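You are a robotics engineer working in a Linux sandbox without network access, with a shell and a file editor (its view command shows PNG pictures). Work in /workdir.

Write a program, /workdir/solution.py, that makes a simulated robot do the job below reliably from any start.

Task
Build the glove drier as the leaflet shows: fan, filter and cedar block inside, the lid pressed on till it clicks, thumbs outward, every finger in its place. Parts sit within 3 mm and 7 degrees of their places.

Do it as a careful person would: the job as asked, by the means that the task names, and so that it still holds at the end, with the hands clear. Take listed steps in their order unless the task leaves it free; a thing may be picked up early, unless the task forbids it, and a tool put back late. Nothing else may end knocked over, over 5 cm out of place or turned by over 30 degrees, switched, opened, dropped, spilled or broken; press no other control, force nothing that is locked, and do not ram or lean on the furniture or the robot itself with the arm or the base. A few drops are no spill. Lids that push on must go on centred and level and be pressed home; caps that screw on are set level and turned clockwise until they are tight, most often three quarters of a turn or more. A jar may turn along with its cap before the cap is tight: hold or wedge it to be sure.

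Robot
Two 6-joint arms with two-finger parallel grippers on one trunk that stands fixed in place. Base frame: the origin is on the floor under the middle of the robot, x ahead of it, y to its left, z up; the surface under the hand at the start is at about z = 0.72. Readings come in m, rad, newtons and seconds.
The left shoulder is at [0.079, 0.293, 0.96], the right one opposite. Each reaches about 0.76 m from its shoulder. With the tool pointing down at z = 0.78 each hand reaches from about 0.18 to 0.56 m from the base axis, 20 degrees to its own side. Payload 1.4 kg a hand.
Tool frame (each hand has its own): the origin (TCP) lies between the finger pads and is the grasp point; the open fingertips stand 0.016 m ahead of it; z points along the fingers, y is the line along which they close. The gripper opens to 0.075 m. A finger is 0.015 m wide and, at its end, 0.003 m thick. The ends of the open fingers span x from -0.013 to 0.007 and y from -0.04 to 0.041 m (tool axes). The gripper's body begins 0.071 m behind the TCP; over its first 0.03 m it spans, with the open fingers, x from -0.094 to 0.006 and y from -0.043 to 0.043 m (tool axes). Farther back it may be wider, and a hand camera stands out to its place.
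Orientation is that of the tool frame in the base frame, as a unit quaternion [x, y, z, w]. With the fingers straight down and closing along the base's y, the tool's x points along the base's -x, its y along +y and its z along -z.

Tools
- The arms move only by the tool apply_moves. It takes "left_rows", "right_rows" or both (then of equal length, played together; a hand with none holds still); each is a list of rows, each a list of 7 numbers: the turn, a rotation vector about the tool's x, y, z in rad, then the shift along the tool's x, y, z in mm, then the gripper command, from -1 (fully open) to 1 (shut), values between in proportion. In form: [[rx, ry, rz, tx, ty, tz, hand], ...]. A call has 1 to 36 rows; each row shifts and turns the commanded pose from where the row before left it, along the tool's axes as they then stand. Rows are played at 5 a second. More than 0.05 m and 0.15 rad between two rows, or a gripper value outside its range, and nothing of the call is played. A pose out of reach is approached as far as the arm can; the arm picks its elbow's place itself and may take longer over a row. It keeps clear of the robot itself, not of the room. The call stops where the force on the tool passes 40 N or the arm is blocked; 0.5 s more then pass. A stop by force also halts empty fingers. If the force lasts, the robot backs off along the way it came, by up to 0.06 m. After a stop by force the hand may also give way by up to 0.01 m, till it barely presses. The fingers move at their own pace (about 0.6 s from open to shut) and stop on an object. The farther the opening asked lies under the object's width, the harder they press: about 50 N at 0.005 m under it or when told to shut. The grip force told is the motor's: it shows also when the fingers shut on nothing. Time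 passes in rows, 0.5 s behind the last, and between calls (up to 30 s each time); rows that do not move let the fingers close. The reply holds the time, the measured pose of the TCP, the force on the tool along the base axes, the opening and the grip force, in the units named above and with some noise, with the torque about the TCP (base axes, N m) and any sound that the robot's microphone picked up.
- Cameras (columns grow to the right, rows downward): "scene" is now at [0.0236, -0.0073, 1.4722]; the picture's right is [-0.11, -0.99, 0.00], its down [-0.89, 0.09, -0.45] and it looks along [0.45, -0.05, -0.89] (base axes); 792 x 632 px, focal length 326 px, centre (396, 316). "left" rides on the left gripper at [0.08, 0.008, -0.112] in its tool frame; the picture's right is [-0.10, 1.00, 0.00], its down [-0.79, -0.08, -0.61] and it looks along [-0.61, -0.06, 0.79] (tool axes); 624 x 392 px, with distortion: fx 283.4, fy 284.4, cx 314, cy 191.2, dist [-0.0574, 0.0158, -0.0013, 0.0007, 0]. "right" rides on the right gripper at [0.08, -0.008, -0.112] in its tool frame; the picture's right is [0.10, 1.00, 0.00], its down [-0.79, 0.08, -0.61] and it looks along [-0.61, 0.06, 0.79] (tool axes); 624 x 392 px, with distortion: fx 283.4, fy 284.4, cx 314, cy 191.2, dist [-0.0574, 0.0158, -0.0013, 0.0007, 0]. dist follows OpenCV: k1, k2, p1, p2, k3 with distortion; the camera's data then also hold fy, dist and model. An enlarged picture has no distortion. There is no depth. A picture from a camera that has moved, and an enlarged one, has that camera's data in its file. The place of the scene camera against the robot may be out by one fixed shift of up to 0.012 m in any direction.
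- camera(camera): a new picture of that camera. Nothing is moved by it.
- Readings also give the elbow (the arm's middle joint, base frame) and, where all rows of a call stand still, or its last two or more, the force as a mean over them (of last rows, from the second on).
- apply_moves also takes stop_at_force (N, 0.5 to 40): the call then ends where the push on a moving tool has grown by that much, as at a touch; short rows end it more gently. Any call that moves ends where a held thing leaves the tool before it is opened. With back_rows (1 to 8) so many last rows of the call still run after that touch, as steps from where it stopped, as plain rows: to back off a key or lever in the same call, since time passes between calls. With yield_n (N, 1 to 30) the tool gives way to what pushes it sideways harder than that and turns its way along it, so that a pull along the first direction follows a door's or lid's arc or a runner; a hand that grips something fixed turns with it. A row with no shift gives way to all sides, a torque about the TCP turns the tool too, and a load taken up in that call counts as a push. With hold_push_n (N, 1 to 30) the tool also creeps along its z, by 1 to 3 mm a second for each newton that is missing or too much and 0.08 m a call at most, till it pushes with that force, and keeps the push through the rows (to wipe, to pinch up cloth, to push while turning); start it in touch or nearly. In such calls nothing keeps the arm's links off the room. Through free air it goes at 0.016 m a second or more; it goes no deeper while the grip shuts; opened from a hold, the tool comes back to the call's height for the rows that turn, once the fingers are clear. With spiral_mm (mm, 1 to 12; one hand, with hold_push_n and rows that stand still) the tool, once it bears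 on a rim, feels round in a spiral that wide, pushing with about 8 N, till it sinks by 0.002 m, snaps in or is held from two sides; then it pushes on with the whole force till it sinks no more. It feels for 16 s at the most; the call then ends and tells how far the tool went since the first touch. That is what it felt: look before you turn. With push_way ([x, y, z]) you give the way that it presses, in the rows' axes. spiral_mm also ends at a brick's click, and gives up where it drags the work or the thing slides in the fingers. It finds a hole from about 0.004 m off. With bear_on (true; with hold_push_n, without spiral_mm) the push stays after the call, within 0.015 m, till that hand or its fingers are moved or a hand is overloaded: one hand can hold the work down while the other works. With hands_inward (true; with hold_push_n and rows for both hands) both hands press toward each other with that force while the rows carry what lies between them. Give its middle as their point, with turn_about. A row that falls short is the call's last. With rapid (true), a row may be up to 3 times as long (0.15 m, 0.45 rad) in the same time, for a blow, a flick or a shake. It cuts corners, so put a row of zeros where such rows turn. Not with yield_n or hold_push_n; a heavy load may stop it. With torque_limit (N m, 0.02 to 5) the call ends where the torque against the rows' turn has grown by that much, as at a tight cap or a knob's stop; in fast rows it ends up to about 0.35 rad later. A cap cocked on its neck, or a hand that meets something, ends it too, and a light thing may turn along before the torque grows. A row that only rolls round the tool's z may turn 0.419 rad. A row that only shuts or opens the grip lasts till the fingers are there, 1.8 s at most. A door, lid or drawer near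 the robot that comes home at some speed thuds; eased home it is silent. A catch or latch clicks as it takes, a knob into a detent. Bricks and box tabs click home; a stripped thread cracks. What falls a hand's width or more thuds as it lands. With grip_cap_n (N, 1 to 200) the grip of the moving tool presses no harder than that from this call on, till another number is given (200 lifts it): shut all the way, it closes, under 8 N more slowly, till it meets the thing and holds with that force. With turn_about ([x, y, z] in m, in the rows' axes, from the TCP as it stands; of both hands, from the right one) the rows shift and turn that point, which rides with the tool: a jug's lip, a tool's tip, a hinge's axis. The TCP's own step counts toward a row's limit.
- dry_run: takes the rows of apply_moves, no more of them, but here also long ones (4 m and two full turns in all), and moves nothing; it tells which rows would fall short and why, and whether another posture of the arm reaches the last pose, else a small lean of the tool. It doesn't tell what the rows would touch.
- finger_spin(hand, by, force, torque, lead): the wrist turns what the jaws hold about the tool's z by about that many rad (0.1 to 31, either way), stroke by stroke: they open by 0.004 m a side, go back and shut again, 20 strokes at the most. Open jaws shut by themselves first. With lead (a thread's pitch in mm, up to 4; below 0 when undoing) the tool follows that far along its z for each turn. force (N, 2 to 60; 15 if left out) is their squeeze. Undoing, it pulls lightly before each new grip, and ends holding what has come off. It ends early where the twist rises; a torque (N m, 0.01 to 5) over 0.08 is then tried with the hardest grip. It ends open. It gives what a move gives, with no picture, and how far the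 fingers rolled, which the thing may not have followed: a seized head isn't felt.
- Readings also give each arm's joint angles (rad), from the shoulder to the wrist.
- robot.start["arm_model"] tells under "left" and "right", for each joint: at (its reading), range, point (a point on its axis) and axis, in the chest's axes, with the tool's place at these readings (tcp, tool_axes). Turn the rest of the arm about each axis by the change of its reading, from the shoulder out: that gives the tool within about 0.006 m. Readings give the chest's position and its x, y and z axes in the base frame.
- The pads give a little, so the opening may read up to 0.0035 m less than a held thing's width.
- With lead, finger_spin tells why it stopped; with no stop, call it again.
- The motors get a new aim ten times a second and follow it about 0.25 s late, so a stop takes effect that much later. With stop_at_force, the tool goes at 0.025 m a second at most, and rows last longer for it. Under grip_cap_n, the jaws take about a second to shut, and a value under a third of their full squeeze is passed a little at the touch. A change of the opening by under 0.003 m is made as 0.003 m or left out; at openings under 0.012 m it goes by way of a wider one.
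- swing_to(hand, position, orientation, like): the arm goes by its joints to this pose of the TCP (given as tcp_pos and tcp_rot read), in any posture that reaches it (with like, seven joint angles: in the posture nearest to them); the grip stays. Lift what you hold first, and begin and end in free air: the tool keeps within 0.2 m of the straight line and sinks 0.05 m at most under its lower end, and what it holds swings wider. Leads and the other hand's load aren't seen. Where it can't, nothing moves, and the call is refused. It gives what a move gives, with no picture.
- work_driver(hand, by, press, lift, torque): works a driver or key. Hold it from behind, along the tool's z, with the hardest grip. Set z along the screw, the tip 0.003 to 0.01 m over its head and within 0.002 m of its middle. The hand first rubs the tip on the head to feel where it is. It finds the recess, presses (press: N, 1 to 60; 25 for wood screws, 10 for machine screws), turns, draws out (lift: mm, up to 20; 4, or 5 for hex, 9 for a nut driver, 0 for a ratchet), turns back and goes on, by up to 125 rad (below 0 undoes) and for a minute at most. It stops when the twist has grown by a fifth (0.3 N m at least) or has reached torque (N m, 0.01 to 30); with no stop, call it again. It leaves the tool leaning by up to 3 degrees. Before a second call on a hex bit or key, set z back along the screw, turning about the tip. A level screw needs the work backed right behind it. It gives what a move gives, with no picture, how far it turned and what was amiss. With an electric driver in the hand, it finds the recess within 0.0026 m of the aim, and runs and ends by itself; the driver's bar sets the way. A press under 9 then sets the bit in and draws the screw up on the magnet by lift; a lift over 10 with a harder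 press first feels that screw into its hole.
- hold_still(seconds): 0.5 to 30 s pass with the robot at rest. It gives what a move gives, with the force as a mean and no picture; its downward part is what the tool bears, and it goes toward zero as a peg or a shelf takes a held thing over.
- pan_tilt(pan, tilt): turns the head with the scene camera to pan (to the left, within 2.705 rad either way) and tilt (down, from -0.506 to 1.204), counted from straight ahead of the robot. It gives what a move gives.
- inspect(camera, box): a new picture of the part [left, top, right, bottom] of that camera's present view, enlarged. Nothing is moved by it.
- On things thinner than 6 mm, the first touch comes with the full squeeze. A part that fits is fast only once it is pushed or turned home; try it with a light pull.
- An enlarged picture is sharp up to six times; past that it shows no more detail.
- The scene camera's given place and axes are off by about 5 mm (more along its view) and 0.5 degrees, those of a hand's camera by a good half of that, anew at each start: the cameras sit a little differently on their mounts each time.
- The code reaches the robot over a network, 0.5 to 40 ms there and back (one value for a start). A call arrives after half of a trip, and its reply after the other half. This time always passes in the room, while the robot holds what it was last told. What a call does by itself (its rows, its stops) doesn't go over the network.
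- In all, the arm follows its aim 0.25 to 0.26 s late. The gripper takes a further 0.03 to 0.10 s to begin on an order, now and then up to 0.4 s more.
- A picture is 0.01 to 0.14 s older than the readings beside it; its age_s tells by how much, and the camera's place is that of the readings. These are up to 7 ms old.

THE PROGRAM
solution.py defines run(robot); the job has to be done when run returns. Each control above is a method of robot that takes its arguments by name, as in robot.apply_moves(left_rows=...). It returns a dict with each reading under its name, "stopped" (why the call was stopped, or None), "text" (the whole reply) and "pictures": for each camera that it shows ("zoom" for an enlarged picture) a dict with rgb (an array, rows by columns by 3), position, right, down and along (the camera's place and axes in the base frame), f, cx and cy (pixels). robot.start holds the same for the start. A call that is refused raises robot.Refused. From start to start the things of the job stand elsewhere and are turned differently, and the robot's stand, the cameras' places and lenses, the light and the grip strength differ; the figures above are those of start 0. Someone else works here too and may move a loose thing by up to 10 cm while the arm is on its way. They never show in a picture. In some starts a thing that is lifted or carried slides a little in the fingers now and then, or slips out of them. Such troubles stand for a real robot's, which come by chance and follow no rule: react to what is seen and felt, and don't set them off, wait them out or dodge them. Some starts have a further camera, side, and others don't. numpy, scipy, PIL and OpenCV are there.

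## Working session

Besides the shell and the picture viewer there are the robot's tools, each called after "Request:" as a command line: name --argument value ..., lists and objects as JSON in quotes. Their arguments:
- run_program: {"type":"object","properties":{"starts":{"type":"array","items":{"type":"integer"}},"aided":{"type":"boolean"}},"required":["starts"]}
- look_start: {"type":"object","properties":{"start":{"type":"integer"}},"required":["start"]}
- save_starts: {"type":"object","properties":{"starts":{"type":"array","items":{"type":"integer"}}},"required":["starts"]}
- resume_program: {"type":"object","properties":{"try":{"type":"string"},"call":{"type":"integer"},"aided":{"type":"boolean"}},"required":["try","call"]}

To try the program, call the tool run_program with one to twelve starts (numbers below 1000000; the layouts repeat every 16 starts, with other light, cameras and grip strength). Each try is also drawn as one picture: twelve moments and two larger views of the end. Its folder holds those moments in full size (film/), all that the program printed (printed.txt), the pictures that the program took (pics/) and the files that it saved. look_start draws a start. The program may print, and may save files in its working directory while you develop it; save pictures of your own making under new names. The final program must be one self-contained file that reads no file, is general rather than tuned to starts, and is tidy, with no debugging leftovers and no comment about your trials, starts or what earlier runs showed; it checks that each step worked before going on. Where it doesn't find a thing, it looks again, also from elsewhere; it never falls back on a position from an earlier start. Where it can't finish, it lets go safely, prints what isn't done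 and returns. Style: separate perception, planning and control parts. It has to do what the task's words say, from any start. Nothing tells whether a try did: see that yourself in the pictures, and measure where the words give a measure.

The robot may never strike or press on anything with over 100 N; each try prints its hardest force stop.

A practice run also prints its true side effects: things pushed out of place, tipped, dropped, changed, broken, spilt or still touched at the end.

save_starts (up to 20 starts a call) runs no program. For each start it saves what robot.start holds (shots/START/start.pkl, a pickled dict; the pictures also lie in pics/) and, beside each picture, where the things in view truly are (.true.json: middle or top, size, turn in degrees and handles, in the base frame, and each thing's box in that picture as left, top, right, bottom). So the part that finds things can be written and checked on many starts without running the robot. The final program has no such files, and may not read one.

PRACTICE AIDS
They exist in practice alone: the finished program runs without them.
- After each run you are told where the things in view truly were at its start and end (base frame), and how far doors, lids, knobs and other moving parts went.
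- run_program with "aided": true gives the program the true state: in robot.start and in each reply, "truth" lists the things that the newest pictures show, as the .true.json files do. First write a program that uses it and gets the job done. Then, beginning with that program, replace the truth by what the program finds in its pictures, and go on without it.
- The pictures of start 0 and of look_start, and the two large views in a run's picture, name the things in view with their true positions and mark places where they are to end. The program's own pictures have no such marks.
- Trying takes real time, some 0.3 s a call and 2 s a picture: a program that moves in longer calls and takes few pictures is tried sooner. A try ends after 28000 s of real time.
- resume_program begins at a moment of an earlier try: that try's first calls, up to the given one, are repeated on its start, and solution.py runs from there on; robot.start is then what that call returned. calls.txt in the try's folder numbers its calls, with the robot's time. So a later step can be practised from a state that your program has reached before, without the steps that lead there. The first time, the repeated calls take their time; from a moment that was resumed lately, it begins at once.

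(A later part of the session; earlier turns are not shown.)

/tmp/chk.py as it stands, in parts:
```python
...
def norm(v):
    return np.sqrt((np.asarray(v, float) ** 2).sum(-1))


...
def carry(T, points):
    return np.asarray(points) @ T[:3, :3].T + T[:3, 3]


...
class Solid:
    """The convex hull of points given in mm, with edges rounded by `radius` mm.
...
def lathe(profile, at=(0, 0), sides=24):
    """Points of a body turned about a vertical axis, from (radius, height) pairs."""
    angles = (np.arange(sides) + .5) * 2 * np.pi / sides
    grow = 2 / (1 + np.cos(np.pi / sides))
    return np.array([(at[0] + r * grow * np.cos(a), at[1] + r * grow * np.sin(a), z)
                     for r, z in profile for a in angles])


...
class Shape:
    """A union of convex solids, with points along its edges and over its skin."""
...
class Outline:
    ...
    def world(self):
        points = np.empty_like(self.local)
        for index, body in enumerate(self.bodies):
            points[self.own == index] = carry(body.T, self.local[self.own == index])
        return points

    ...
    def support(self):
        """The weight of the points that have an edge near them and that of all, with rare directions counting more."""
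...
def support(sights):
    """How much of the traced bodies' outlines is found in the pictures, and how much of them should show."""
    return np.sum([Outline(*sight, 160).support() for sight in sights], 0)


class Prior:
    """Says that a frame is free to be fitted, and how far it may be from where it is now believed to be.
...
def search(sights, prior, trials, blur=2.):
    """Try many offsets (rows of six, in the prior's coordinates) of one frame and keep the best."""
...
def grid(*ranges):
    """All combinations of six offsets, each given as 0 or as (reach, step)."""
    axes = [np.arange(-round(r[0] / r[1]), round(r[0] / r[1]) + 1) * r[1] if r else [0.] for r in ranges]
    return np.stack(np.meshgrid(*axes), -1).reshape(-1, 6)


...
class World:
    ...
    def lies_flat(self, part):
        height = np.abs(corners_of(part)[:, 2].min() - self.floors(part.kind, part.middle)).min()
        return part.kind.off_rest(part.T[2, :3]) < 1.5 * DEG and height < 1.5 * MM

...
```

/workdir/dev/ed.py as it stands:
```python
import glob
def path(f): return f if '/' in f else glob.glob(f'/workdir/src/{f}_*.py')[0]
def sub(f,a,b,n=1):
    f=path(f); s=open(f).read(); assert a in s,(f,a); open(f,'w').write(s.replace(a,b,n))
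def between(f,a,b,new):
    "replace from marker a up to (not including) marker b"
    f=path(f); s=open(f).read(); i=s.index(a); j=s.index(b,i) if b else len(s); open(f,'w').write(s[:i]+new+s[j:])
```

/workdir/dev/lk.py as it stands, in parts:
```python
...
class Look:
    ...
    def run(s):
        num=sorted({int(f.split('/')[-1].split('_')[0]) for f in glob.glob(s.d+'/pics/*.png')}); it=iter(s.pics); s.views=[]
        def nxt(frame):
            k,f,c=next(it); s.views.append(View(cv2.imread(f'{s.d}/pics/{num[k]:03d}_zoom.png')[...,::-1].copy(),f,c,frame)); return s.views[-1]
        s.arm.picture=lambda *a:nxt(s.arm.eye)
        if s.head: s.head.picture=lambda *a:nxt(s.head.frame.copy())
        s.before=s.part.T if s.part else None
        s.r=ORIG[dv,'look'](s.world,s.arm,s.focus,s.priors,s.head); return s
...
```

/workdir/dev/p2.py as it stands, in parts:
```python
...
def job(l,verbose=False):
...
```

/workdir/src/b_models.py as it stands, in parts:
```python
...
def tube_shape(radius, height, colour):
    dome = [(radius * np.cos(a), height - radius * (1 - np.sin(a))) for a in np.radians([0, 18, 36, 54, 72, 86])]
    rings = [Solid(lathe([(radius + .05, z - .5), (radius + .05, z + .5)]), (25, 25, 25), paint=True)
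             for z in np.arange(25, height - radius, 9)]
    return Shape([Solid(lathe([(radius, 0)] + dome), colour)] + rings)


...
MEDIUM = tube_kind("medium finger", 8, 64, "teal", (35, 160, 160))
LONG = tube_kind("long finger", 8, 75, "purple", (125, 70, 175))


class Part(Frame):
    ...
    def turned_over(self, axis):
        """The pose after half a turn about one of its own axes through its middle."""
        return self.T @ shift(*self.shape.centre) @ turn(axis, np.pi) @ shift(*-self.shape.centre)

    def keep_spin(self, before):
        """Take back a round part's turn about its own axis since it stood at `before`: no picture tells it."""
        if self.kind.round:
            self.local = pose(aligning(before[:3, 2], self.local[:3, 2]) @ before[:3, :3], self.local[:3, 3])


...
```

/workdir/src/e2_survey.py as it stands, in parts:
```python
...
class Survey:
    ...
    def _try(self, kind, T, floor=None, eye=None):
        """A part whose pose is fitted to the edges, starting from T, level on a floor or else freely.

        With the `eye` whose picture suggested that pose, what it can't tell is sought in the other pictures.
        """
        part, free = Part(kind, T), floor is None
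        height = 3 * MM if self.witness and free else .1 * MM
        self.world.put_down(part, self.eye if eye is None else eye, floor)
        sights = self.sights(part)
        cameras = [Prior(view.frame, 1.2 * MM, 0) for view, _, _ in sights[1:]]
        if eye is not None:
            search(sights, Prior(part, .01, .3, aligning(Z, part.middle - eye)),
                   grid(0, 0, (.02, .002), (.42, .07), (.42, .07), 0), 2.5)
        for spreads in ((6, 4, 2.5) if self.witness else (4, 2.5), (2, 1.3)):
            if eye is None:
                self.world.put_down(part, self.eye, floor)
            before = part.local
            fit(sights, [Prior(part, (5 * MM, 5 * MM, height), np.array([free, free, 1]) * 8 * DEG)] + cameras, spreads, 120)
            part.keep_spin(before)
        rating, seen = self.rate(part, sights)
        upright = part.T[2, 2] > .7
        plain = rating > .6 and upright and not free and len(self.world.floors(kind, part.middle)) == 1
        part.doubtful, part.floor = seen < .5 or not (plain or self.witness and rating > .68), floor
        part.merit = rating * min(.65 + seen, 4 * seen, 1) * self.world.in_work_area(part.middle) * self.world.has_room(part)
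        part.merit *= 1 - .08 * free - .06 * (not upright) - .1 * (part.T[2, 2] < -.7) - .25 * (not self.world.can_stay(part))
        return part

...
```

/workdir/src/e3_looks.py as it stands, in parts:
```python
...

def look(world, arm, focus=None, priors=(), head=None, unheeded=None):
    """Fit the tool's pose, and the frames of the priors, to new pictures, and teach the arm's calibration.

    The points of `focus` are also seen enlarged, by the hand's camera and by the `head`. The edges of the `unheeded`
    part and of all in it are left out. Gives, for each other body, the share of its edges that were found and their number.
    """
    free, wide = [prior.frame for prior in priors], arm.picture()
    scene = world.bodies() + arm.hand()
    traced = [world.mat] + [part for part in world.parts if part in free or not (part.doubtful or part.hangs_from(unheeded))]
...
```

View /tmp/o.jpg

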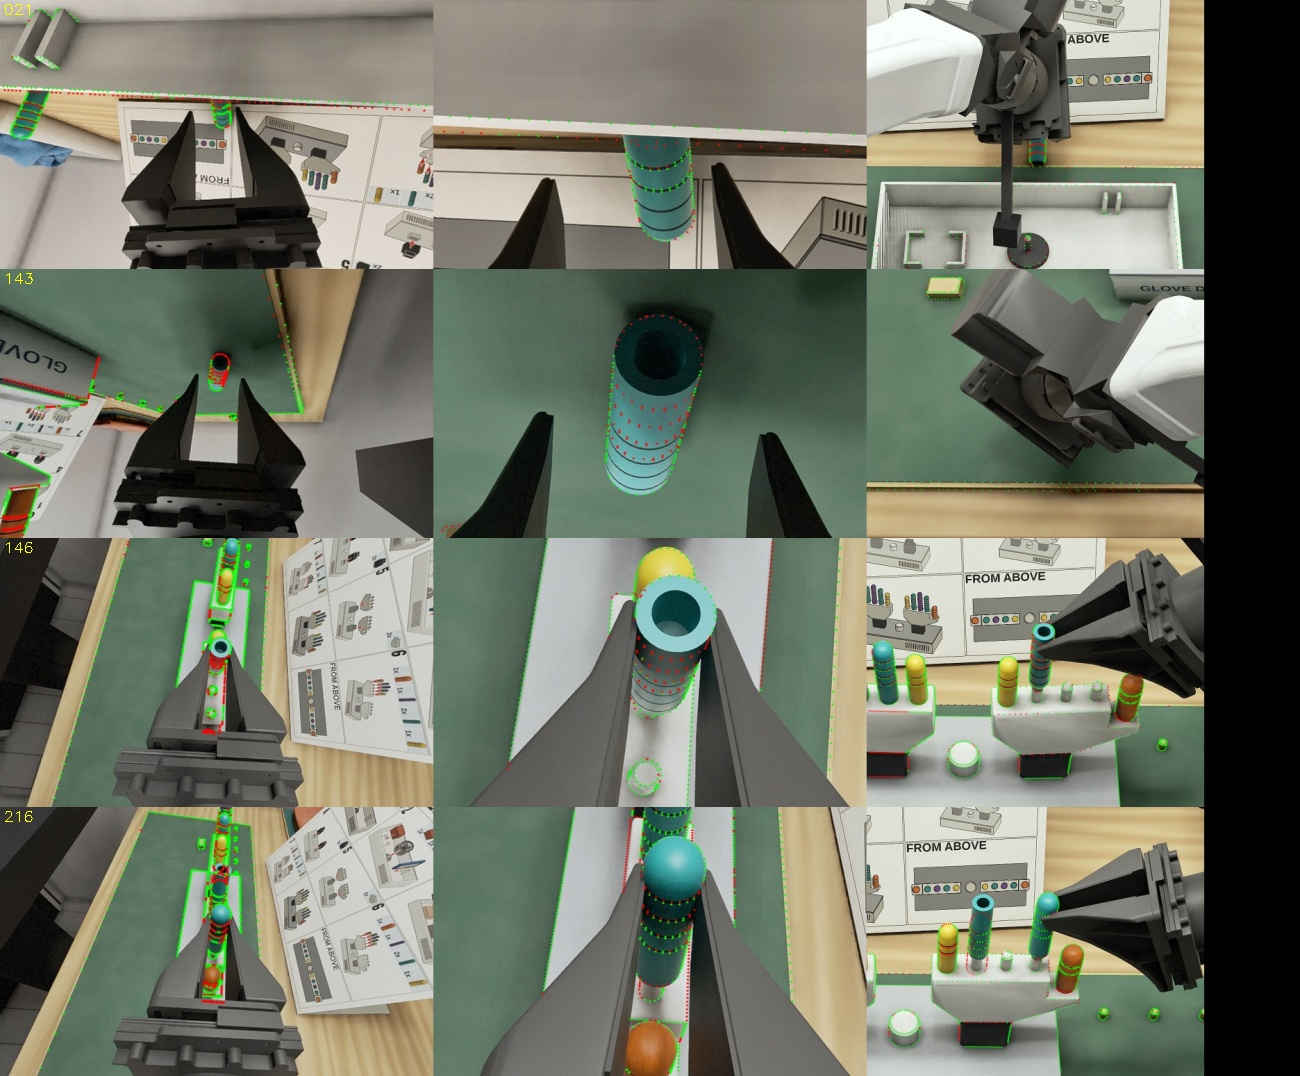

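```bash
cd /workdir; sed -n 95,359p src/d_fitting.py; cat dev/rf.py
```

```text
def surest_change(inner, behind):
    """The step in colour from a body to what is behind it, in the direction that a shadow on the latter spoils least.

    Also tells where a shadow can turn the step round.
    """
    plain, alike = behind - inner, (inner * behind).sum(1) / (behind ** 2).sum(1)
    way, fickle = unit(plain), np.ones(len(inner), bool)
    for deepest in (.6, .35):
        shadowed = behind * np.clip(alike, deepest, 1)[:, None] - inner
        clear = norm(shadowed) > 25
        way[clear], fickle[clear] = unit(shadowed[clear]), False
    return way * (plain * way).sum(1)[:, None], fickle


def cast_rays(origin, ways, scene, own=None, own_solid=None):
    """Distance, expected colour and index of the first body that each ray meets."""
    distance, colour, which = np.full(len(ways), np.inf), np.full((len(ways), 3), 170.), np.full(len(ways), -1)
    for index, body in enumerate(scene):
        T, shape = body.T, body.shape
        to_middle = carry(T, shape.centre) - origin
        near = np.flatnonzero(to_middle @ to_middle - np.maximum(ways @ to_middle, 0) ** 2 < shape.reach ** 2)
        if len(near):
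            skip = np.full(len(near), -1) if own is None else np.where(own[near] == index, own_solid[near], -1)
            t, solid, normal = shape.cast((origin - T[:3, 3]) @ T[:3, :3], ways[near] @ T[:3, :3], skip)
            first = t < distance[near]
            distance[near[first]], which[near[first]] = t[first], index
            colour[near[first]] = shaded(shape.colours[solid[first]], normal[first] @ T[:3, :3].T)
    return distance, colour, which


class Outline:
    """The edge points of some bodies that a view should show, with the change of colour across each."""

    def __init__(self, view, bodies, scene, most=260):
        self.view, self.bodies = view, bodies
        scene = list(bodies) + [b for b in scene if b not in bodies]
        origin = view.frame.T[:3, 3]
        parts = [self._edges_of(index, body, origin, 2 * most) for index, body in enumerate(bodies)]
        own, solid, local, world, outward, inner, outer, rim = (np.concatenate(c) for c in zip(*parts))
        aim = world + outward * np.where(rim, .3 * MM, 0)[:, None] - origin
        distance, behind, _ = cast_rays(origin, unit(aim), scene, own, solid)
        change, fickle = surest_change(inner, behind)
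        change = np.where(rim[:, None], change, outer - inner)
        keep = np.flatnonzero((distance > norm(aim) - 1.6 * MM) & (norm(change) > 18))
        keep = np.concatenate([self._thinned(keep[own[keep] == index], most) for index in range(len(bodies))])
        self.own, self.local, self.rim, self.fickle = own[keep], local[keep], rim[keep], (fickle & rim)[keep]
        self.trust = np.where(rim & (distance < norm(aim) + 2 * MM), .25, 1.)[keep]   # shadows blur contact lines
        self.change, self.contrast = unit(change[keep]), norm(change[keep])
        world, outward = world[keep], outward[keep]
        self.normal = unit(view.project(world + outward * .1 * MM) - view.project(world))
        along = unit(view.project(world + np.cross(unit(world - origin), outward) * .1 * MM) - view.project(world))
        self.normal = unit(self.normal - along * (self.normal * along).sum(1)[:, None])
        self.pixels_per_m = view.f / norm(world - origin)

    @staticmethod
    def _thinned(indices, most):
        return indices if len(indices) <= most else indices[np.linspace(0, len(indices) - 1, most).astype(int)]

    def _edges_of(self, index, body, origin, most):
        shape, T = body.shape, body.T
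        R = T[:3, :3]
        to_eye = unit((origin - T[:3, 3]) @ R - shape.edge_points)
        facing = np.einsum("nkc,nc->nk", shape.edge_normals, to_eye) * np.where(shape.edge_bare, 1, 0)
        seen = facing > 1e-6
        sharp = (shape.edge_normals[:, 0] * shape.edge_normals[:, 1]).sum(1) < .8
        plain = shape.edge_radius < 1.6 * MM
        rim = seen[:, 0] != seen[:, 1]
        use = np.flatnonzero(rim | (seen.all(1) & sharp & plain & (facing.min(1) > .12)))
        use = use[self.view.shows(self.view.project(carry(T, shape.edge_points[use])))]
        use = self._thinned(use, 2 * most)
        rim, front = rim[use], facing[use].argmax(1)
        near, far = shape.edge_normals[use, front], shape.edge_normals[use, 1 - front]
        outward = unit(np.cross(shape.edge_ways[use], to_eye[use]))
        outward *= np.sign((outward * (far - near * (near * far).sum(1)[:, None])).sum(1) + 1e-12)[:, None]
        buried = ~shape.edge_bare[use].all(1)
        bulge = np.where(buried[:, None], near, np.where(rim[:, None], outward, unit(near + far)))
        local = shape.edge_points[use] + bulge * shape.edge_radius[use, None]
        colour = shape.colours[shape.edge_solid[use]]
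        return (np.full(len(use), index), shape.edge_solid[use], local, carry(T, local), outward @ R.T,
                shaded(colour, near @ R.T), shaded(colour, far @ R.T), rim)

    def __len__(self):
        return len(self.own)

    def world(self):
        points = np.empty_like(self.local)
        for index, body in enumerate(self.bodies):
            points[self.own == index] = carry(body.T, self.local[self.own == index])
        return points

    def response(self, pixels, span, blur):
        """Strength of the expected colour step at whole-pixel offsets along each normal."""
        offsets = np.arange(-span - 1, span + 2)[None, :, None] * self.normal[:, None]
        along = self.normal[:, None, ::-1] * [1, -1]
        colours = sum(self.view.colours(pixels[:, None] + offsets + along * k, blur) for k in (-1.3, 0, 1.3)) / 3
        level = np.einsum("nkc,nc->nk", colours, self.change)
        steps = (level[:, 2:] - level[:, :-2]) * (.9 + blur) / self.contrast[:, None]
        return np.where(self.fickle[:, None], np.abs(steps), steps)

    def match(self, spread):
        """For each point, where along its normal the likeliest edge lies, and how clear it is."""
        pixels = self.view.project(self.world())
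        span = int(np.ceil(2.2 * spread)) + 2
        strength = self.response(pixels, span, .8)
        before, here, after = strength[:, :-2], strength[:, 1:-1], strength[:, 2:]
        peak = (here >= before) & (here > after) & (here * self.contrast[:, None] > 7) & (here > .1)
        offset = np.arange(1 - span, span) + .5 * (before - after) / np.minimum(before - 2 * here + after, -1e-6)
        merit = np.where(peak, np.minimum(here, .7) * np.exp(-.5 * (offset / spread) ** 2), 0)
        rows, best = np.arange(len(self)), merit.argmax(1)
        found = (merit[rows, best] > 0) & self.view.shows(pixels)
        offset = np.where(found, offset[rows, best], 0)
        before, after = self.view.colours(pixels + (offset + [[-2.5], [2.5]])[..., None] * self.normal).sum(-1)
        offset += self.view.bleed * (after - before) / (after + before + 1)
        clarity = np.where(found, np.minimum(here[rows, best] * self.contrast / 30, 1) * self.trust, 0)
        return (pixels * self.normal).sum(1) + offset, offset, clarity

    def agreement(self, within=1.5):
        """For each body: the share of its points that have an edge close by, and their number."""
        if not len(self):
            return [(0., 0)] * len(self.bodies)
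        _, offset, clarity = self.match(within)
        good = (clarity > 0) & (np.abs(offset) < within)
        weight = np.minimum(self.contrast, 70) * self.trust
        mine = [self.own == index for index in range(len(self.bodies))]
        return [(float((good * weight)[m].sum() / max(weight[m].sum(), 1)), int(m.sum())) for m in mine]

    def support(self):
        """The weight of the points that have an edge near them and that of all, with rare directions counting more."""
        if not len(self):
            return 0., 0.
        _, offset, clarity = self.match(2.5)
        sector = np.round(np.arctan2(*self.normal.T) / (30 * DEG)).astype(int) % 12
        weight = np.minimum(self.contrast, 70) * self.trust
        weight /= np.sqrt(np.bincount(sector, weight)[sector])
        return weight @ ((clarity > 0) * np.exp(-(offset / (1.6 + .35 * MM * self.pixels_per_m)) ** 4)), weight.sum()

    def scores(self, pixels, blur):
        """How well each of many placements (trials, points, 2) of the points lies on edges."""
        step = self.normal * max(blur, 1)
        across = self.view.colours(pixels + step, blur) - self.view.colours(pixels - step, blur)
        strength = np.einsum("tnc,nc->tn", across, self.change) / np.minimum(self.contrast, 110)
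        return (np.clip(strength, -.1, .55) * self.view.shows(pixels)).mean(1)


def support(sights):
    """How much of the traced bodies' outlines is found in the pictures, and how much of them should show."""
    return np.sum([Outline(*sight, 160).support() for sight in sights], 0)


class Prior:
    """Says that a frame is free to be fitted, and how far it may be from where it is now believed to be.

    `place` and `angle` are standard deviations, as one number or one for each of the given `axes`
    (default: the world's), about the point `pivot` of the frame.
    """

    def __init__(self, frame, place, angle, axes=None, pivot=None):
        self.frame = frame
        pivot = (np.zeros(3) if frame.shape is None else frame.shape.centre) if pivot is None else pivot
        self.handle = pose(frame.T[:3, :3].T @ (np.eye(3) if axes is None else axes), pivot)
        self.mean = frame.local @ self.handle
        self.sigma = np.maximum(np.r_[np.broadcast_to(place, 3), np.broadcast_to(angle, 3)], 1e-6)
        self.information = np.diag(self.sigma ** -2)

    @classmethod
    def from_covariance(cls, frame, covariance):
        """For a covariance in the frame's own axes, about its origin."""
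        prior = cls(frame, *np.sqrt(np.diag(covariance)).reshape(2, 3), frame.T[:3, :3], np.zeros(3))
        prior.information = np.linalg.inv(covariance)
        return prior

    def offset(self):
        return twist(self.mean, self.frame.local @ self.handle)

    def step(self, x):
        self.frame.local = rigid(twisted(self.frame.local @ self.handle, x) @ inv(self.handle))


def edge_jacobian(outline, world, priors):
    """How each edge point moves along its normal, in pixels, as the free frames move."""
    camera = outline.view.frame.T
    local = carry(inv(camera), world)
    pull = np.c_[outline.normal, -(outline.normal * local[:, :2]).sum(1) / local[:, 2]]
    pull = (pull * outline.view.f / local[:, 2:]) @ camera[:3, :3].T
    J = np.zeros((len(world), 6 * len(priors)))
    for k, prior in enumerate(priors):
        sign = np.array([float(body.hangs_from(prior.frame)) for body in outline.bodies])[outline.own]
        sign = sign - outline.view.frame.hangs_from(prior.frame)
        if sign.any():
            T = prior.frame.T @ prior.handle
            J[:, 6 * k:6 * k + 3] = pull @ T[:3, :3] * sign[:, None]
            J[:, 6 * k + 3:6 * k + 6] = np.cross(world - T[:3, 3], pull) @ T[:3, :3] * sign[:, None]
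    return J


def normal_equations(outline, rows, weight):
    """Sums of products of the rows, allowing for each body to look a little swollen or shrunk."""
    rims = (outline.own == np.arange(len(outline.bodies))[:, None]) * outline.rim * weight
    swell = .3 ** 2 + (.15 * MM * np.median(outline.pixels_per_m)) ** 2
    shared = rims @ rows
    return rows.T @ (rows * weight[:, None]) - shared.T @ (shared / (rims.sum(1) + 1 / swell)[:, None])


def fit(sights, priors, spreads=(6, 3.5, 2, 1.3), most=260):
    """Move the free frames till the models' edges lie on those of the pictures.

    Each sight is (view, bodies to trace, bodies that may hide or back them). Returns the
    covariance of the result, in the priors' coordinates.
    """
    count = 6 * len(priors)
    H = np.eye(count)
    for level, spread in enumerate(spreads):
        if level % 2 == 0 or level == len(spreads) - 1:
            outlines = [o for o in (Outline(*sight, most) for sight in sights) if len(o)]
        for _ in range(2):
            matches = [outline.match(spread) for outline in outlines]
            for _ in range(2):
                H, g = np.zeros((count, count)), np.zeros(count)
                for k, prior in enumerate(priors):
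                    H[6 * k:6 * k + 6, 6 * k:6 * k + 6] = prior.information
                    g[6 * k:6 * k + 6] = -prior.information @ prior.offset()
                for outline, (goal, _, clarity) in zip(outlines, matches):
                    world = outline.world()
                    miss = goal - (outline.view.project(world) * outline.normal).sum(1)
                    crowd = np.maximum(np.bincount(outline.own)[outline.own] / 40, 1)
                    variance = (.35 + .12 * spread) ** 2 + (.1 * MM * outline.pixels_per_m) ** 2
                    weight = clarity / (1 + (miss / (.6 * spread)) ** 2) ** 2 / crowd / variance
                    equations = normal_equations(outline, np.c_[edge_jacobian(outline, world, priors), miss], weight)
                    H += equations[:-1, :-1]
                    g += equations[:-1, -1]
                x = np.linalg.solve(H, g)
                for k, prior in enumerate(priors):
                    prior.step(x[6 * k:6 * k + 6])
    return np.linalg.inv(H)


def search(sights, prior, trials, blur=2.):
    """Try many offsets (rows of six, in the prior's coordinates) of one frame and keep the best."""
    score, points = np.zeros(len(trials)), 0
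    T = prior.frame.T @ prior.handle
    turns = Rotation.from_rotvec(trials[:, 3:]).as_matrix()
    for view, bodies, scene in sights:
        outline = Outline(view, bodies, scene, max(300 // len(bodies), 40))
        if not len(outline):
            continue
        local = carry(inv(T), outline.world())
        points += len(outline)
        for first in range(0, len(trials), 1000):
            some = slice(first, first + 1000)
            if view.frame.hangs_from(prior.frame):
                tried = (local - trials[some, None, :3]) @ turns[some]
            else:
                tried = local @ turns[some].transpose(0, 2, 1) + trials[some, None, :3]
            score[some] += outline.scores(view.project(carry(T, tried)), blur) * len(outline)
    score = score / max(points, 1) - .002 * ((trials / prior.sigma) ** 2).sum(1)
    prior.step(trials[score.argmax()])
    return score.max()


def grid(*ranges):
    """All combinations of six offsets, each given as 0 or as (reach, step)."""
    axes = [np.arange(-round(r[0] / r[1]), round(r[0] / r[1]) + 1) * r[1] if r else [0.] for r in ranges]
    return np.stack(np.meshgrid(*axes), -1).reshape(-1, 6)
# refind regression: rf.py k n   (pretend that the held part has slid since it was last seen)
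import sys; sys.path.insert(0,'/workdir/dev')
from lk import *
import collections,time
k,n=int(sys.argv[1]),int(sys.argv[2]); rng=np.random.default_rng(1)
files=sorted(glob.glob('/workdir/runs/034_start8[0247]/lk/*.pkl')); rng.shuffle(files)
res=collections.defaultdict(list); done=0; t0=time.time()
for i,f in enumerate(files):
    r=np.random.default_rng(i)
    if i%2!=k: continue
    l=Look(f)
    if not l.held or l.c2.split('.')[-1] not in ('approach','work_on','see_load') and 'approach' not in l.c1+l.c2 and 'work_on' not in l.c1+l.c2: continue
    l.run(); good=l.part.local; share=l.r[l.part][0]
    if share<.6: continue
    l=Look(f); p,arm=l.part,l.arm; p.local=good
    down=-arm.tool.T[2,:3]*[1,0,1]; d=r.uniform(5,21)*MM; a=r.normal()*12*DEG*(r.random()<.5)
    way=unit(down) if r.random()<.7 and norm(down)>.3 else unit(r.normal(size=3)*[1,0,1])
    p.local=pose(rot(Y*a),-way*d)@good
    l.priors[0]=in_hand_prior(arm,1.)
    l.run(); e=norm(carry(p.local,p.shape.centre)-carry(good,p.shape.centre))/MM; an=np.arccos(min(p.local[:3,2]@good[:3,2],1))/DEG
    ok=e<2 and an<3; res[p.kind.name].append(ok)
    if not ok: print(l.tag,p.name,f'd{d/MM:.0f} a{a/DEG:.0f} way',np.round(way,1),f'err {e:.1f} {an:.1f} share {l.r[p][0]:.2f} (good {share:.2f})',flush=True)
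    done+=1
    if done>=n: break
print({k:f'{sum(v)}/{len(v)}' for k,v in res.items()},round(time.time()-t0))
```

```bash
cd /workdir; cat dev/lk.py; cat > dev/fl.py <<'EOF'
# end-for-end margins on logged looks: fl.py k n glob [flip]
import sys; sys.path.insert(0,'/workdir/dev')
from lk import *
import time
k,n=int(sys.argv[1]),int(sys.argv[2]); rng=np.random.default_rng(1); FLIP=len(sys.argv)>4
files=sorted(glob.glob(f'/workdir/runs/{sys.argv[3]}/lk/*.pkl')); rng.shuffle(files)
done=0; t0=time.time()
for i,f in enumerate(files):
    if i%2!=k: continue
    l=Look(f)
    if not l.priors or getattr(l.part,'kind',0) not in (THUMB,LITTLE,MEDIUM,LONG): continue
    T0=l.part.T
    if FLIP: l.part.T=l.part.turned_over(Y); l.priors[0].mean=l.part.local@l.priors[0].handle
    dv.DBG=[]
    l.run()
    print(l.tag,l.part.name[:6],'held' if l.held else 'free',l.c1.split('.')[-1],f'{l.r[l.part][0]:.2f}','SAME' if T0[:3,2]@l.part.T[:3,2]>0 else 'TURNED',f'{norm(l.part.middle-carry(T0,l.part.shape.centre))/MM:.1f}',*[f'{x:.2f}' for x in dv.DBG],flush=True)
    done+=1
    if done>=n: break
EOF
```

```text
# offline looks: Look(path).run()
import sys; sys.path.insert(0,'/workdir/dev')
from shim import *
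import shim
class Look:
        s.path=path; s.world,s.arm,s.focus,s.priors,s.head,s.seat=load(path); s.pics,s.truth,s.c1,s.c2=pickle.load(REST[0])
        s.d=path.split('/lk/')[0].removesuffix('/re'); s.tag=s.d.split('/')[-1].replace('_start','.')+'/'+path[-7:-4]
        s.arm.limbs[-1]=Frame(None,s.arm.eye,CAMERA)
        s.part=s.priors[0].frame if s.priors else None; s.held=s.part is not None and s.part is s.arm.held
    def run(s):
        num=sorted({int(f.split('/')[-1].split('_')[0]) for f in glob.glob(s.d+'/pics/*.png')}); it=iter(s.pics); s.views=[]
        def nxt(frame):
            k,f,c=next(it); s.views.append(View(cv2.imread(f'{s.d}/pics/{num[k]:03d}_zoom.png')[...,::-1].copy(),f,c,frame)); return s.views[-1]
        s.arm.picture=lambda *a:nxt(s.arm.eye)
        if s.head: s.head.picture=lambda *a:nxt(s.head.frame.copy())
        s.before=s.part.T if s.part else None
        s.r=ORIG[dv,'look'](s.world,s.arm,s.focus,s.priors,s.head); return s
    def true(s,p):
        c=[t for t in s.truth or [] if TK.get(t['name']) is p.kind]
        t=c and min(c,key=lambda t:norm(t['centre']-p.middle)); return t if t and norm(t['centre']-p.middle)<.04 else None
    def err(s):
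        "middle error relative to the base, and tilt error"
        b=s.world.all_of(BASE)[0]; tb,t=s.true(b),s.true(s.part)
        if not (t and tb): return None
        off=b.middle-tb['centre']; off[2]=0
        return s.part.middle-t['centre']-off, np.arccos(min(s.part.T[2,2],1))/DEG-t.get('tilt',0)
    def draw(s,k,sc=1,only=False): return draw(s.views[k],[s.part] if only else [s.world.mat]+s.world.parts,s.world.bodies()+s.arm.hand()+s.arm.limbs,s=sc,most=160)
def looks(*pats):
    for p in pats:
        for f in sorted(glob.glob(f'/workdir/runs/{p}/lk/*.pkl')+glob.glob(f'/workdir/runs/{p}/re/lk/*.pkl')): yield Look(f)
def one(tag):
    r,n=tag.split('/'); r=r.replace('.','_start'); return Look((glob.glob(f'/workdir/runs/{r}/lk/{n}.pkl')+glob.glob(f'/workdir/runs/{r}/re/lk/{n}.pkl'))[0])
```

```bash
cd /workdir; cat > /tmp/fx.py <<'EOF'
import sys; sys.path.insert(0,'dev')
from ed import *
sub('e3','''def look(world, arm,''','''def check_ends(part, sights):
    """Turn a finger tube end for end if that fits the pictures clearly better."""
    before, sights = part.local, [(view, [part], scene) for view, _, scene in sights]
    seen, sought = support(sights)
    if seen < 1.85 * sought:
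        part.T = part.turned_over(Y)
        prior, turned = Prior(part, (MM, MM, 12 * MM), 1.5 * DEG, part.T[:3, :3]), part.local
        search(sights, prior, grid(0, 0, (.027, .001), 0, 0, 0), 1.5)
        fit(sights, [prior], (4, 2.5, 1.3), 120)
        part.keep_spin(turned)
        seen_then, sought_then = support(sights)
        DBG.extend([seen/max(sought,1e-9),seen_then / max(sought_then, .8 * sought,1e-9),sought,sought_then])
        if seen_then * sought < (seen + .15 * sought) * max(sought_then, .8 * sought):
            part.local = before


def look(world, arm,''')
sub('e3','''        part.keep_spin(before)
    found = np.array''','''        part.keep_spin(before)
        if part.kind in TUBES:
            check_ends(part, sights[1:])
    found = np.array''')
sub('b','''(125, 70, 175))
''','''(125, 70, 175))
TUBES = THUMB, LITTLE, MEDIUM, LONG
''')
EOF
python3 /tmp/fx.py; export OMP_NUM_THREADS=1; for k in 0 1; do timeout 560 python3 dev/fl.py $k 220 '038*' > /tmp/fl_$k.txt 2>&1 & done; wait; cat /tmp/fl_[01].txt > /tmp/fl_a.txt; wc -l /tmp/fl_a.txt; cat > /tmp/fs.py <<'EOF'
import sys,numpy as np
R=[l.split() for l in open(sys.argv[1]) if l.startswith('0')]; R=[r for r in R if len(r)>=11]
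bad=lambda r:r[0].startswith('038.119') and r[1]=='medium' and (20<=int(r[0][-3:])<=24 or 142<=int(r[0][-3:])<=206)
for name,S in (('ok',[r for r in R if not bad(r)]),('wrong',[r for r in R if bad(r)])):
    if not S: continue
    m=np.array([float(r[8])-float(r[7]) for r in S]); print(name,len(S),'margin pct',np.percentile(m,[0,1,5,25,50,75,95,99,100]).round(2),'own',np.percentile([float(r[7]) for r in S],[0,5,25,50,75,95]).round(2),'turned',sum(r[5]=='TURNED' for r in S))
    o=np.argsort(m*(1 if (name=='wrong')!=(len(sys.argv)>2) else -1))[:7]
    for i in o: print('  ',*S[i])
EOF
python3 /tmp/fs.py /tmp/fl_a.txt
```

```text
440 /tmp/fl_a.txt
ok 414 margin pct [-1.51 -0.54 -0.41 -0.28 -0.22 -0.14  0.54  0.82  0.85] own [0.1  0.3  0.73 0.82 0.91 0.97] turned 0
   038.122/144 long f free see 0.87 SAME 0.1 0.95 0.68 420.14 453.81
   038.120/108 long f free see 0.90 SAME 0.1 0.94 0.68 441.59 467.80
   038.111/167 long f free see 0.85 SAME 0.1 0.93 0.64 408.62 421.68
   038.121/110 long f free see 0.90 SAME 0.1 0.93 0.70 426.15 446.79
   038.108/133 long f free see 0.89 SAME 0.1 0.92 0.65 432.92 449.81
   038.110/143 long f free see 0.85 SAME 0.1 0.91 0.64 461.02 473.53
   038.122/191 long f free see 0.85 SAME 0.1 0.91 0.63 464.69 472.26
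wrong 26 margin pct [0.06 0.06 0.08 0.11 0.14 0.19 0.22 0.35 0.39] own [0.38 0.42 0.65 0.68 0.73 0.75] turned 12
   038.119/020 medium free see 0.81 SAME 1.0 0.73 0.79 488.46 500.79
   038.119/177 medium held see_load 0.32 SAME 1.3 0.38 0.45 243.35 239.69
   038.119/170 medium held see 0.52 SAME 0.7 0.66 0.76 386.81 469.94
   038.119/150 medium held see 0.73 SAME 0.8 0.75 0.85 495.97 524.89
   038.119/175 medium held see 0.46 SAME 5.9 0.66 0.76 344.49 459.11
   038.119/174 medium held see 0.53 SAME 1.2 0.67 0.78 378.35 460.78
   038.119/152 medium held see 0.72 SAME 0.4 0.76 0.87 502.92 525.15
```

```bash
cd /workdir; sed -i 's/l.part.name\[:6\]/l.part.name.split()[0]/' dev/fl.py; sed -i 's/long f /long /' /tmp/fl_a.txt; python3 /tmp/fs.py /tmp/fl_a.txt | head -8
```

```text
ok 414 margin pct [-0.51 -0.45 -0.39 -0.28 -0.23 -0.17 -0.09 -0.03  0.  ] own [0.53 0.67 0.76 0.83 0.91 0.96] turned 0
   038.119/123 thumb free see 0.73 SAME 0.5 0.62 0.62 486.03 442.70
   038.120/138 medium held see 0.50 SAME 1.9 0.65 0.65 480.94 510.83
   038.120/144 medium held see_load 0.48 SAME 0.3 0.53 0.52 464.82 493.18
   038.119/122 thumb free see 0.78 SAME 0.5 0.66 0.64 480.88 448.15
   038.122/131 medium held see_load 0.67 SAME 1.1 0.61 0.58 404.83 468.95
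   038.120/141 medium held see 0.52 SAME 1.2 0.69 0.65 478.33 508.66
   038.108/137 long held see 0.45 SAME 0.8 0.57 0.52 391.49 425.30
```

```bash
cd /workdir; cat > /tmp/fx.py <<'EOF'
import sys; sys.path.insert(0,'dev')
from ed import *
sub('b','''    return Shape([Solid(lathe([(radius, 0)] + dome), colour)] + rings)''','''    socket = Solid(lathe([(4.75, -.05), (4.75, 1)]), np.multiply(colour, .35), paint=True)
    return Shape([Solid(lathe([(radius, 0)] + dome), colour), socket] + rings)''')
sub('e3','seen + .15 * sought','seen + .05 * sought')
EOF
python3 /tmp/fx.py; export OMP_NUM_THREADS=1; for k in 0 1; do timeout 560 python3 dev/fl.py $k 220 '038*' > /tmp/fl_$k.txt 2>&1 & done; wait; cat /tmp/fl_[01].txt > /tmp/fl_b.txt;  python3 /tmp/fs.py /tmp/fl_b.txt
```

```text
ok 414 margin pct [-0.57 -0.48 -0.42 -0.32 -0.26 -0.2  -0.11 -0.06  0.02] own [0.53 0.67 0.76 0.83 0.91 0.96] turned 0
   038.119/123 thumb free see 0.73 SAME 0.7 0.61 0.63 487.45 440.96
   038.120/138 medium held see 0.50 SAME 1.9 0.65 0.64 480.94 504.42
   038.119/122 thumb free see 0.78 SAME 0.5 0.66 0.63 480.88 448.99
   038.120/144 medium held see_load 0.48 SAME 0.3 0.53 0.49 464.82 485.25
   038.120/142 medium held see 0.53 SAME 0.4 0.70 0.64 483.30 505.36
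   038.120/141 medium held see 0.52 SAME 1.2 0.69 0.63 478.33 501.42
   038.113/129 medium held see 0.53 SAME 0.7 0.71 0.63 462.06 474.76
wrong 26 margin pct [0.05 0.05 0.06 0.11 0.15 0.18 0.22 0.35 0.39] own [0.38 0.42 0.65 0.68 0.73 0.75] turned 25
   038.119/020 medium free see 0.81 SAME 1.0 0.73 0.78 488.46 503.40
   038.119/164 medium held see_load 0.49 TURNED 4.1 0.42 0.48 290.63 308.59
   038.119/177 medium held see_load 0.42 TURNED 11.3 0.38 0.46 243.36 232.42
   038.119/170 medium held see 0.62 TURNED 5.4 0.66 0.76 386.81 464.16
   038.119/162 medium free see 0.64 TURNED 3.1 0.47 0.57 417.46 438.50
   038.119/174 medium held see 0.69 TURNED 6.0 0.67 0.78 378.35 451.26
   038.119/175 medium held see 0.62 TURNED 6.7 0.66 0.77 344.49 455.58
```

```bash
cd /workdir; export OMP_NUM_THREADS=1; for k in 0 1; do timeout 560 python3 dev/fl.py $k 150 '038*' flip > /tmp/fl_$k.txt 2>&1 & done; wait; cat /tmp/fl_[01].txt > /tmp/fl_c.txt; python3 - <<'EOF'
import numpy as np,collections
R=[l.split() for l in open('/tmp/fl_c.txt') if l.startswith('0')]
R=[r for r in R if not(r[0].startswith('038.119') and r[1]=='medium')]
c=collections.defaultdict(list)
for r in R: c[r[2],r[3]].append((r[5]=='SAME',float(r[6])<3 and r[5]=='SAME'))
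for k,v in c.items(): print(k,len(v),np.mean(v,0).round(2))
for r in [r for r in R if r[5]!='SAME'][:14]: print(*r)
EOF
```

```text
('free', 'see') 70 [1.   0.86]
('held', 'see') 119 [0.91 0.83]
('held', 'see_load') 45 [0.89 0.82]
('free', 'check') 35 [1.   0.94]
('free', 'finish') 3 [1. 1.]
038.111/122 long held see 0.73 TURNED 11.1 0.74 0.70 437.71 413.28
038.119/093 little held see_load 0.58 TURNED 8.4 0.49 0.40 421.30 380.87
038.120/142 medium held see 0.50 TURNED 5.3 0.64 0.68 503.42 481.54
038.117/179 long held see 0.70 TURNED 11.2 0.71 0.69 403.40 371.05
038.110/087 little held see 0.57 TURNED 6.8 0.63 0.40 418.15 333.62
038.119/125 thumb held see_load 0.44 TURNED 2.8 0.40 0.39 414.73 415.79
038.113/172 long held see 0.63 TURNED 10.8 0.65 0.64 390.34 367.24
038.120/138 medium held see 0.52 TURNED 6.6 0.63 0.66 504.53 481.11
038.120/091 little held see 0.64 TURNED 8.2 0.65 0.41 373.79 320.07
038.109/180 long held see 0.67 TURNED 10.6 0.67 0.61 410.47 379.17
038.111/168 long held see_load 0.68 TURNED 10.6 0.75 0.74 348.69 399.43
038.111/118 long held see_load 0.76 TURNED 11.1 0.79 0.83 418.79 457.58
038.109/181 long held see 0.60 TURNED 10.6 0.58 0.57 386.45 374.41
038.109/160 little held see 0.65 TURNED 8.1 0.64 0.39 379.75 330.76
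```

```bash
cd /workdir; python3 - <<'EOF'
import numpy as np
for f in ('b','c'):
    R=[l.split() for l in open(f'/tmp/fl_{f}.txt') if l.startswith('0')]
    R=[r for r in R if len(r)>=11 and r[2]=='free' and not(r[0].startswith('038.119') and r[1]=='medium')]
    m=np.array([float(r[8])-float(r[7]) for r in R]); print(f,len(R),np.percentile(m,[0,2,5,25,50,75,95,98,100]).round(2), np.percentile([float(r[7]) for r in R],[0,5,50,95,100]).round(2))
EOF
cat dev/p2.py; cat src/e1_world.py | sed -n 1,125p
```

```text
b 168 [-0.57 -0.48 -0.43 -0.35 -0.29 -0.24 -0.14 -0.09  0.02] [0.61 0.74 0.9  0.96 0.98]
c 108 [0.14 0.18 0.2  0.29 0.4  0.48 0.61 0.64 0.66] [0.24 0.29 0.46 0.71 0.77]
# offline: plan the whole job on snapshots.  p2.py [starts...]
import sys; sys.path.insert(0,'/workdir/dev')
from shim import *
SNAP={0:'022_start0',2:'027_start2',4:'027_start4',3:'027_start3'}
SNAP.update({s%16:f'028_start{s}' for s in (33,35,37,38,39,40,41,42,43,44,45,47)})
for d in sorted(glob.glob('/workdir/snaps/*.pkl')): SNAP[int(os.path.basename(d)[:-4])]=d
def allows(arm,q,o=0): return Obstacles([Frame(shape=TRUNK)]).arm_gaps(arm,q,.04,.1).min()>-.003
Arm.allows=allows
def snap(l):
    p=SNAP[l]; b=restore(None,p if p[0]=='/' else f'/workdir/runs/{p}/ck_0.pkl'); w=b.world; o=b.place.overview
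    new=World(); w.walls=[Frame(None,w.mat,x.shape,'wall') for x in new.walls]
    if not hasattr(o,'beyond'):
        w.clutter=[]; o=b.place.overview=Survey(w,o.view,o.hands); o.outline_clutter()
    for a in b.arms: a.failures=[]
    return b
COST=[]; CHOOSE=ORIG[Builder,'choose']
@wrap(Planner,'transfer')
def _(old,*a): r=old(*a); COST.append(r[0]); return r
def job(l,verbose=False):
    b=snap(l); w=b.world; out=[]; t0=time.time(); tot=0
    for seat in b.steps:
        desc=[]
        for go in range(8):
            parts=[p for p in b.loose_parts() if p.kind is seat.kind]
            if not parts: desc.append('MISSING'); break
            if go==0: where=' / '.join(f'{r1(p.middle)} up{r1(p.T[2,:3],1)}' for p in parts[:2])
            COST.clear()
            try: part,leg=CHOOSE(b,seat)
            except Trouble as t: desc.append(str(t)); part=parts[0]; break
            g=leg[0].grasp; desc.append(f'{min(COST):.1f}'+('' if part.kind is seat.kind else ' '+part.name)+f' {leg[0].arm.name[0]}{g.width*1e3:.0f}'+'*'*(g not in part.kind.grasps)+'~'*int(leg[0].skew.trace()<3.999)+('' if leg[1] is None else '>'+'XYZ'[np.abs(leg[1][2,:3]).argmax()]))
            if leg[1] is None: break
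            part.T=leg[1]; tot+=1
        if not parts: part=Part(seat.kind,seat.T); w.parts.append(part)
        part.T=seat.T; part.hang_from(seat.holder.part); seat.part=part
        if verbose or len(desc)>1 or not parts or min(COST)>7 or '*' in desc[0]: out.append(f'   {seat.name} {where} {" | ".join(desc)}')
    print(f'L{l} stops {tot} cpu {time.time()-t0:.0f}'); print('\n'.join(out),flush=True)
if __name__=='__main__':
    for l in map(int,sys.argv[1:]): job(l)
# ======================================================================================
# Perception: what is known of the table
# ======================================================================================

def corners_of(*bodies):
    return np.vstack([carry(body.T, body.shape.corners) for body in bodies])


class World:
    """Everything on and round the table, in the robot's base frame."""

    def __init__(self):
        self.mat = Frame(shift(.45, 0, .729), None, mat_shape(), "mat")
        self.table = Frame(None, self.mat, block((-272, 600), 596, (-40, -9), WOOD), "table")
        self.plate = Frame(None, None, PLATE, "the robot's plate")
        self.walls = [Frame(None, self.mat, block((-700, 700), (side * 598, side * 700), (-9, 900), GREY), "wall")
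                      for side in (1, -1)]
        self.trunk = Frame(None, None, TRUNK, "the robot's trunk")
        self.clutter, self.parts = [], []

    def bodies(self):
        """What is known well enough to be drawn."""
        return [self.mat, self.table, self.plate] + self.walls + self.parts

    def in_the_way(self, but=None):
        return [body for body in self.bodies() + self.clutter + [self.trunk] if body is not but]

    def all_of(self, kind):
        return [part for part in self.parts if part.kind is kind]

    def ground(self, points):
        """The height of the mat or the table under points."""
        local = carry(inv(self.mat.T), points)[..., :2]
        on_mat = ((local > self.mat.shape.low[:2]) & (local < self.mat.shape.high[:2])).all(-1)
        return self.mat.T[2, 3] - np.where(on_mat, 0, MAT_THICKNESS)

    def floors(self, kind, point):
        """The heights at which a part may rest about a point: on the table, the mat, the base's floor or the lid."""
        floors = np.unique(self.ground(point + box(7 * MM, 7 * MM, 0)))
        for large, top in () if kind.large else ((BASE, 8 * MM), (LID, 4 * MM)):
            for support in self.all_of(large):
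                if (np.abs(carry(inv(support.T), point)[:2]) < support.shape.high[:2] - 4 * MM).all():
                    floors = np.maximum(floors[-1:], support.T[2, 3] + top)
        return floors

    def put_down(self, part, eye, floor=None):
        """Slide a part along the line of sight from `eye` till it rests on a floor, or else on what is nearest under it."""
        way, height = (part.middle - eye) / (part.middle - eye)[2], part.middle[2]
        part.T = moved(part.T, way * ((floor or self.mat.T[2, 3]) - corners_of(part)[:, 2].min()))
        if floor is None:
            corners, rises = corners_of(part), np.arange(0, .2, 1.5 * MM)
            part.T = moved(part.T, way * (self.ground(corners - way * MAT_THICKNESS / 2) - corners[:, 2]).max())
            line = part.middle + np.outer(rises, way)
            near = [other for other in self.parts
                    if other is not part and norm(line - other.middle).min() < other.shape.reach + part.shape.reach]
            if near:
                free = Obstacles(near).gaps(part.skin() + (line - part.middle)[:, None], -1.5 * MM, MM) > 0
                landings = np.flatnonzero(free & ~np.r_[False, free[:-1]])
                part.T = moved(part.T, way * rises[min(landings, key=lambda k: abs(line[k, 2] - height), default=0)])

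    def let_tip(self, part):
        """Turn a part about its middle as its weight would, where it lies over the mat's edge."""
        middle = part.middle
        skin = carry(part.T, part.shape.skin(2 * MM)) - middle

        def height(R):
            points = skin @ R.T
            return (self.ground(points + middle) - points[:, 2]).max()

        best = np.eye(3)
        for step in np.array([12, 8, 8, 4, 4, 4, 2, 2, 1]) * DEG:
            turns = [rot(rot(Z * bearing) @ X * step) @ best for bearing in np.arange(0, 360, 22.5) * DEG]
            best = min([best] + turns, key=lambda R: round(height(R) / (.1 * MM)))
        part.T = pose(best @ part.T[:3, :3], np.r_[middle[:2], height(best)] + best @ (part.T[:3, 3] - middle))

    def lies_flat(self, part):
        height = np.abs(corners_of(part)[:, 2].min() - self.floors(part.kind, part.middle)).min()
        return part.kind.off_rest(part.T[2, :3]) < 1.5 * DEG and height < 1.5 * MM

    def _gaps(self, part, points):
        """How far the points are from the mat, the table and the parts other than this one."""
        near = [body for body in [self.mat, self.table] + self.parts
                if body is not part and norm(body.middle - part.middle) < body.shape.reach + part.shape.reach]
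        return np.min([body.shape.distance(carry(inv(body.T), points)) for body in near], 0)

    def has_room(self, part):
        """Whether the place of a part isn't taken by something else."""
        return (self._gaps(part, (part.skin() + part.middle) / 2) < 0).mean() < .35

    def can_stay(self, part):
        """Whether a part would stay as it is posed: clear of the others, with its weight over what it touches."""
        skin = part.skin()
        gaps, sunk = self._gaps(part, skin), self.ground(skin[:, None] + box(2.5 * MM, 2.5 * MM, 0)).min(1) - skin[:, 2]
        if (gaps < -3 * MM).mean() > .03 or sunk.max() > 4 * MM:
            return False
        gaps = np.min([gaps] + [body.shape.distance(carry(inv(body.T), skin)) for body in self.clutter], 0)
        feet = skin[gaps < 2.5 * MM, :2].astype(np.float32)
        return len(feet) > 2 and cv2.pointPolygonTest(cv2.convexHull(feet), tuple(part.middle[:2]), True) > -3 * MM

    def loose_prior(self, part, place=3 * MM, angle=4 * DEG):
        if self.lies_flat(part):
            return Prior(part, (place, place, .3 * MM), (.3 * DEG, .3 * DEG, angle))
        return Prior(part, (place, place, 1.5 * MM), angle)

    def table_spots(self):
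        """Points a little above the table, or above the drier where that stands, all over where parts may be."""
        spots = carry(self.mat.T, grid((.24, .03), (.57, .03), 0, 0, 0, 0)[:, :3] + (-.02, 0, 0))
        spots[:, 2] = [self.floors(THUMB, spot)[-1] + 10 * MM for spot in spots]
        return spots[Obstacles(self.clutter + [self.trunk]).gaps(spots[:, None], 0., .01) > 0]

    def in_work_area(self, point):
        x, y, _ = carry(inv(self.mat.T), point)
        return -.31 < x < .24 and abs(y) < .6


class Head:
    """The scene camera."""

    POSES = [(0., 1.05), (0., 1.15), (.1, .98), (-.1, 1.1)]

    def __init__(self, robot):
        self.robot, self.frame, self.whole = robot, None, None

    def turn(self, pan, tilt):
        self.robot.pan_tilt(pan=pan, tilt=tilt)
```

```bash
cd /workdir; cat > /tmp/fx.py <<'EOF'
import sys; sys.path.insert(0,'dev')
from ed import *
between('e3','def check_ends(part, sights):','def look(world, arm,','''def check_ends(part, sights):
    """Turn a finger tube end for end if that fits the pictures clearly better."""
    before, sights = part.local, [(view, [part], scene) for view, _, scene in sights]
    seen, sought = support(sights)
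    if seen < .85 * sought:
        part.T = part.turned_over(Y)
        prior, turned = Prior(part, (MM, MM, 12 * MM), 1.5 * DEG, part.T[:3, :3]), part.local
        search(sights, prior, grid(0, 0, (.02, .001), 0, 0, 0), 1.5)
        fit(sights, [prior], (4, 2.5, 1.3), 120)
        part.keep_spin(turned)
        seen_then, sought_then = support(sights)
        if seen_then / max(sought_then, .8 * sought) < max(seen / sought + .08, .55):
            part.local = before


''')
sub('e3','if part.kind in TUBES:','if part.kind in TUBES and part is not arm.held:')
EOF
python3 /tmp/fx.py; cat > dev/p4.py <<'EOF'
# offline: plan with tubes upside down. p4.py layouts
import sys; sys.path.insert(0,'/workdir/dev')
import p2; from p2 import *
old=p2.snap
def snap(l):
    b=old(l)
    for p in b.world.parts:
        if p.kind in TUBES+(WRIST_TUBE,)*(len(sys.argv)>2) and p.T[2,2]>.99 and b.world.lies_flat(p): p.T=p.turned_over(Y)
    return b
p2.snap=snap
p2.job(int(sys.argv[1]))
EOF
export OMP_NUM_THREADS=1; timeout 550 python3 dev/p4.py 0 > /tmp/a0.txt 2>&1 & timeout 550 python3 dev/p4.py 6 > /tmp/a1.txt 2>&1; wait; cat /tmp/a0.txt /tmp/a1.txt | sed 's/\[[^|]*up\[[^]]*\]//' | cut -c1-200
```

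```text
L0 stops 12 cpu 384
   cedar block  23.0 medium finger r16*~>X | 36.2 little finger r15*~>X | 7.4 r30
   left wrist tube  4.0 r44>Z | 0.6 l44
   right wrist tube  5.9 l18*>Z | 0.6 r44
   left thumb  14.9 l18*>X | 3.8 l18*
   left little finger  7.0 r15*
   left ring finger  7.7 r16*
   left index finger  15.4 l16*>X | 4.7 l16*
   left middle finger  18.2 l16*>X | 7.7 l16*
   right thumb  18.2 r18*>X | 4.8 r18*
   right little finger  17.4 r15*>X | 5.2 l15*
   right ring finger  18.0 r16*>X | 5.5 r16*
   right index finger  17.2 l16*>X | 3.8 r16*
   right middle finger  18.3 r16*>X | 7.7 r16*
L6 stops 9 cpu 371
   left thumb  16.8 l18*>X | 4.4 l18*
   left little finger  16.2 r15*>X | 4.2 l15*
   left ring finger  15.4 r16*>X | 4.9 l16*
   left index finger  15.1 l16*>X | 3.9 l16*
   left middle finger  18.9 r16*>X | 8.3 l16*
   right thumb  23.3 r18*~>X | 5.1 r18*
   right little finger  inf l14*
   right ring finger  17.0 l16*>X | 5.0 r16*
   right index finger  19.9 r16*>X | 6.9 l16*
   right middle finger  18.2 l16*>X | 7.9 l16*
```

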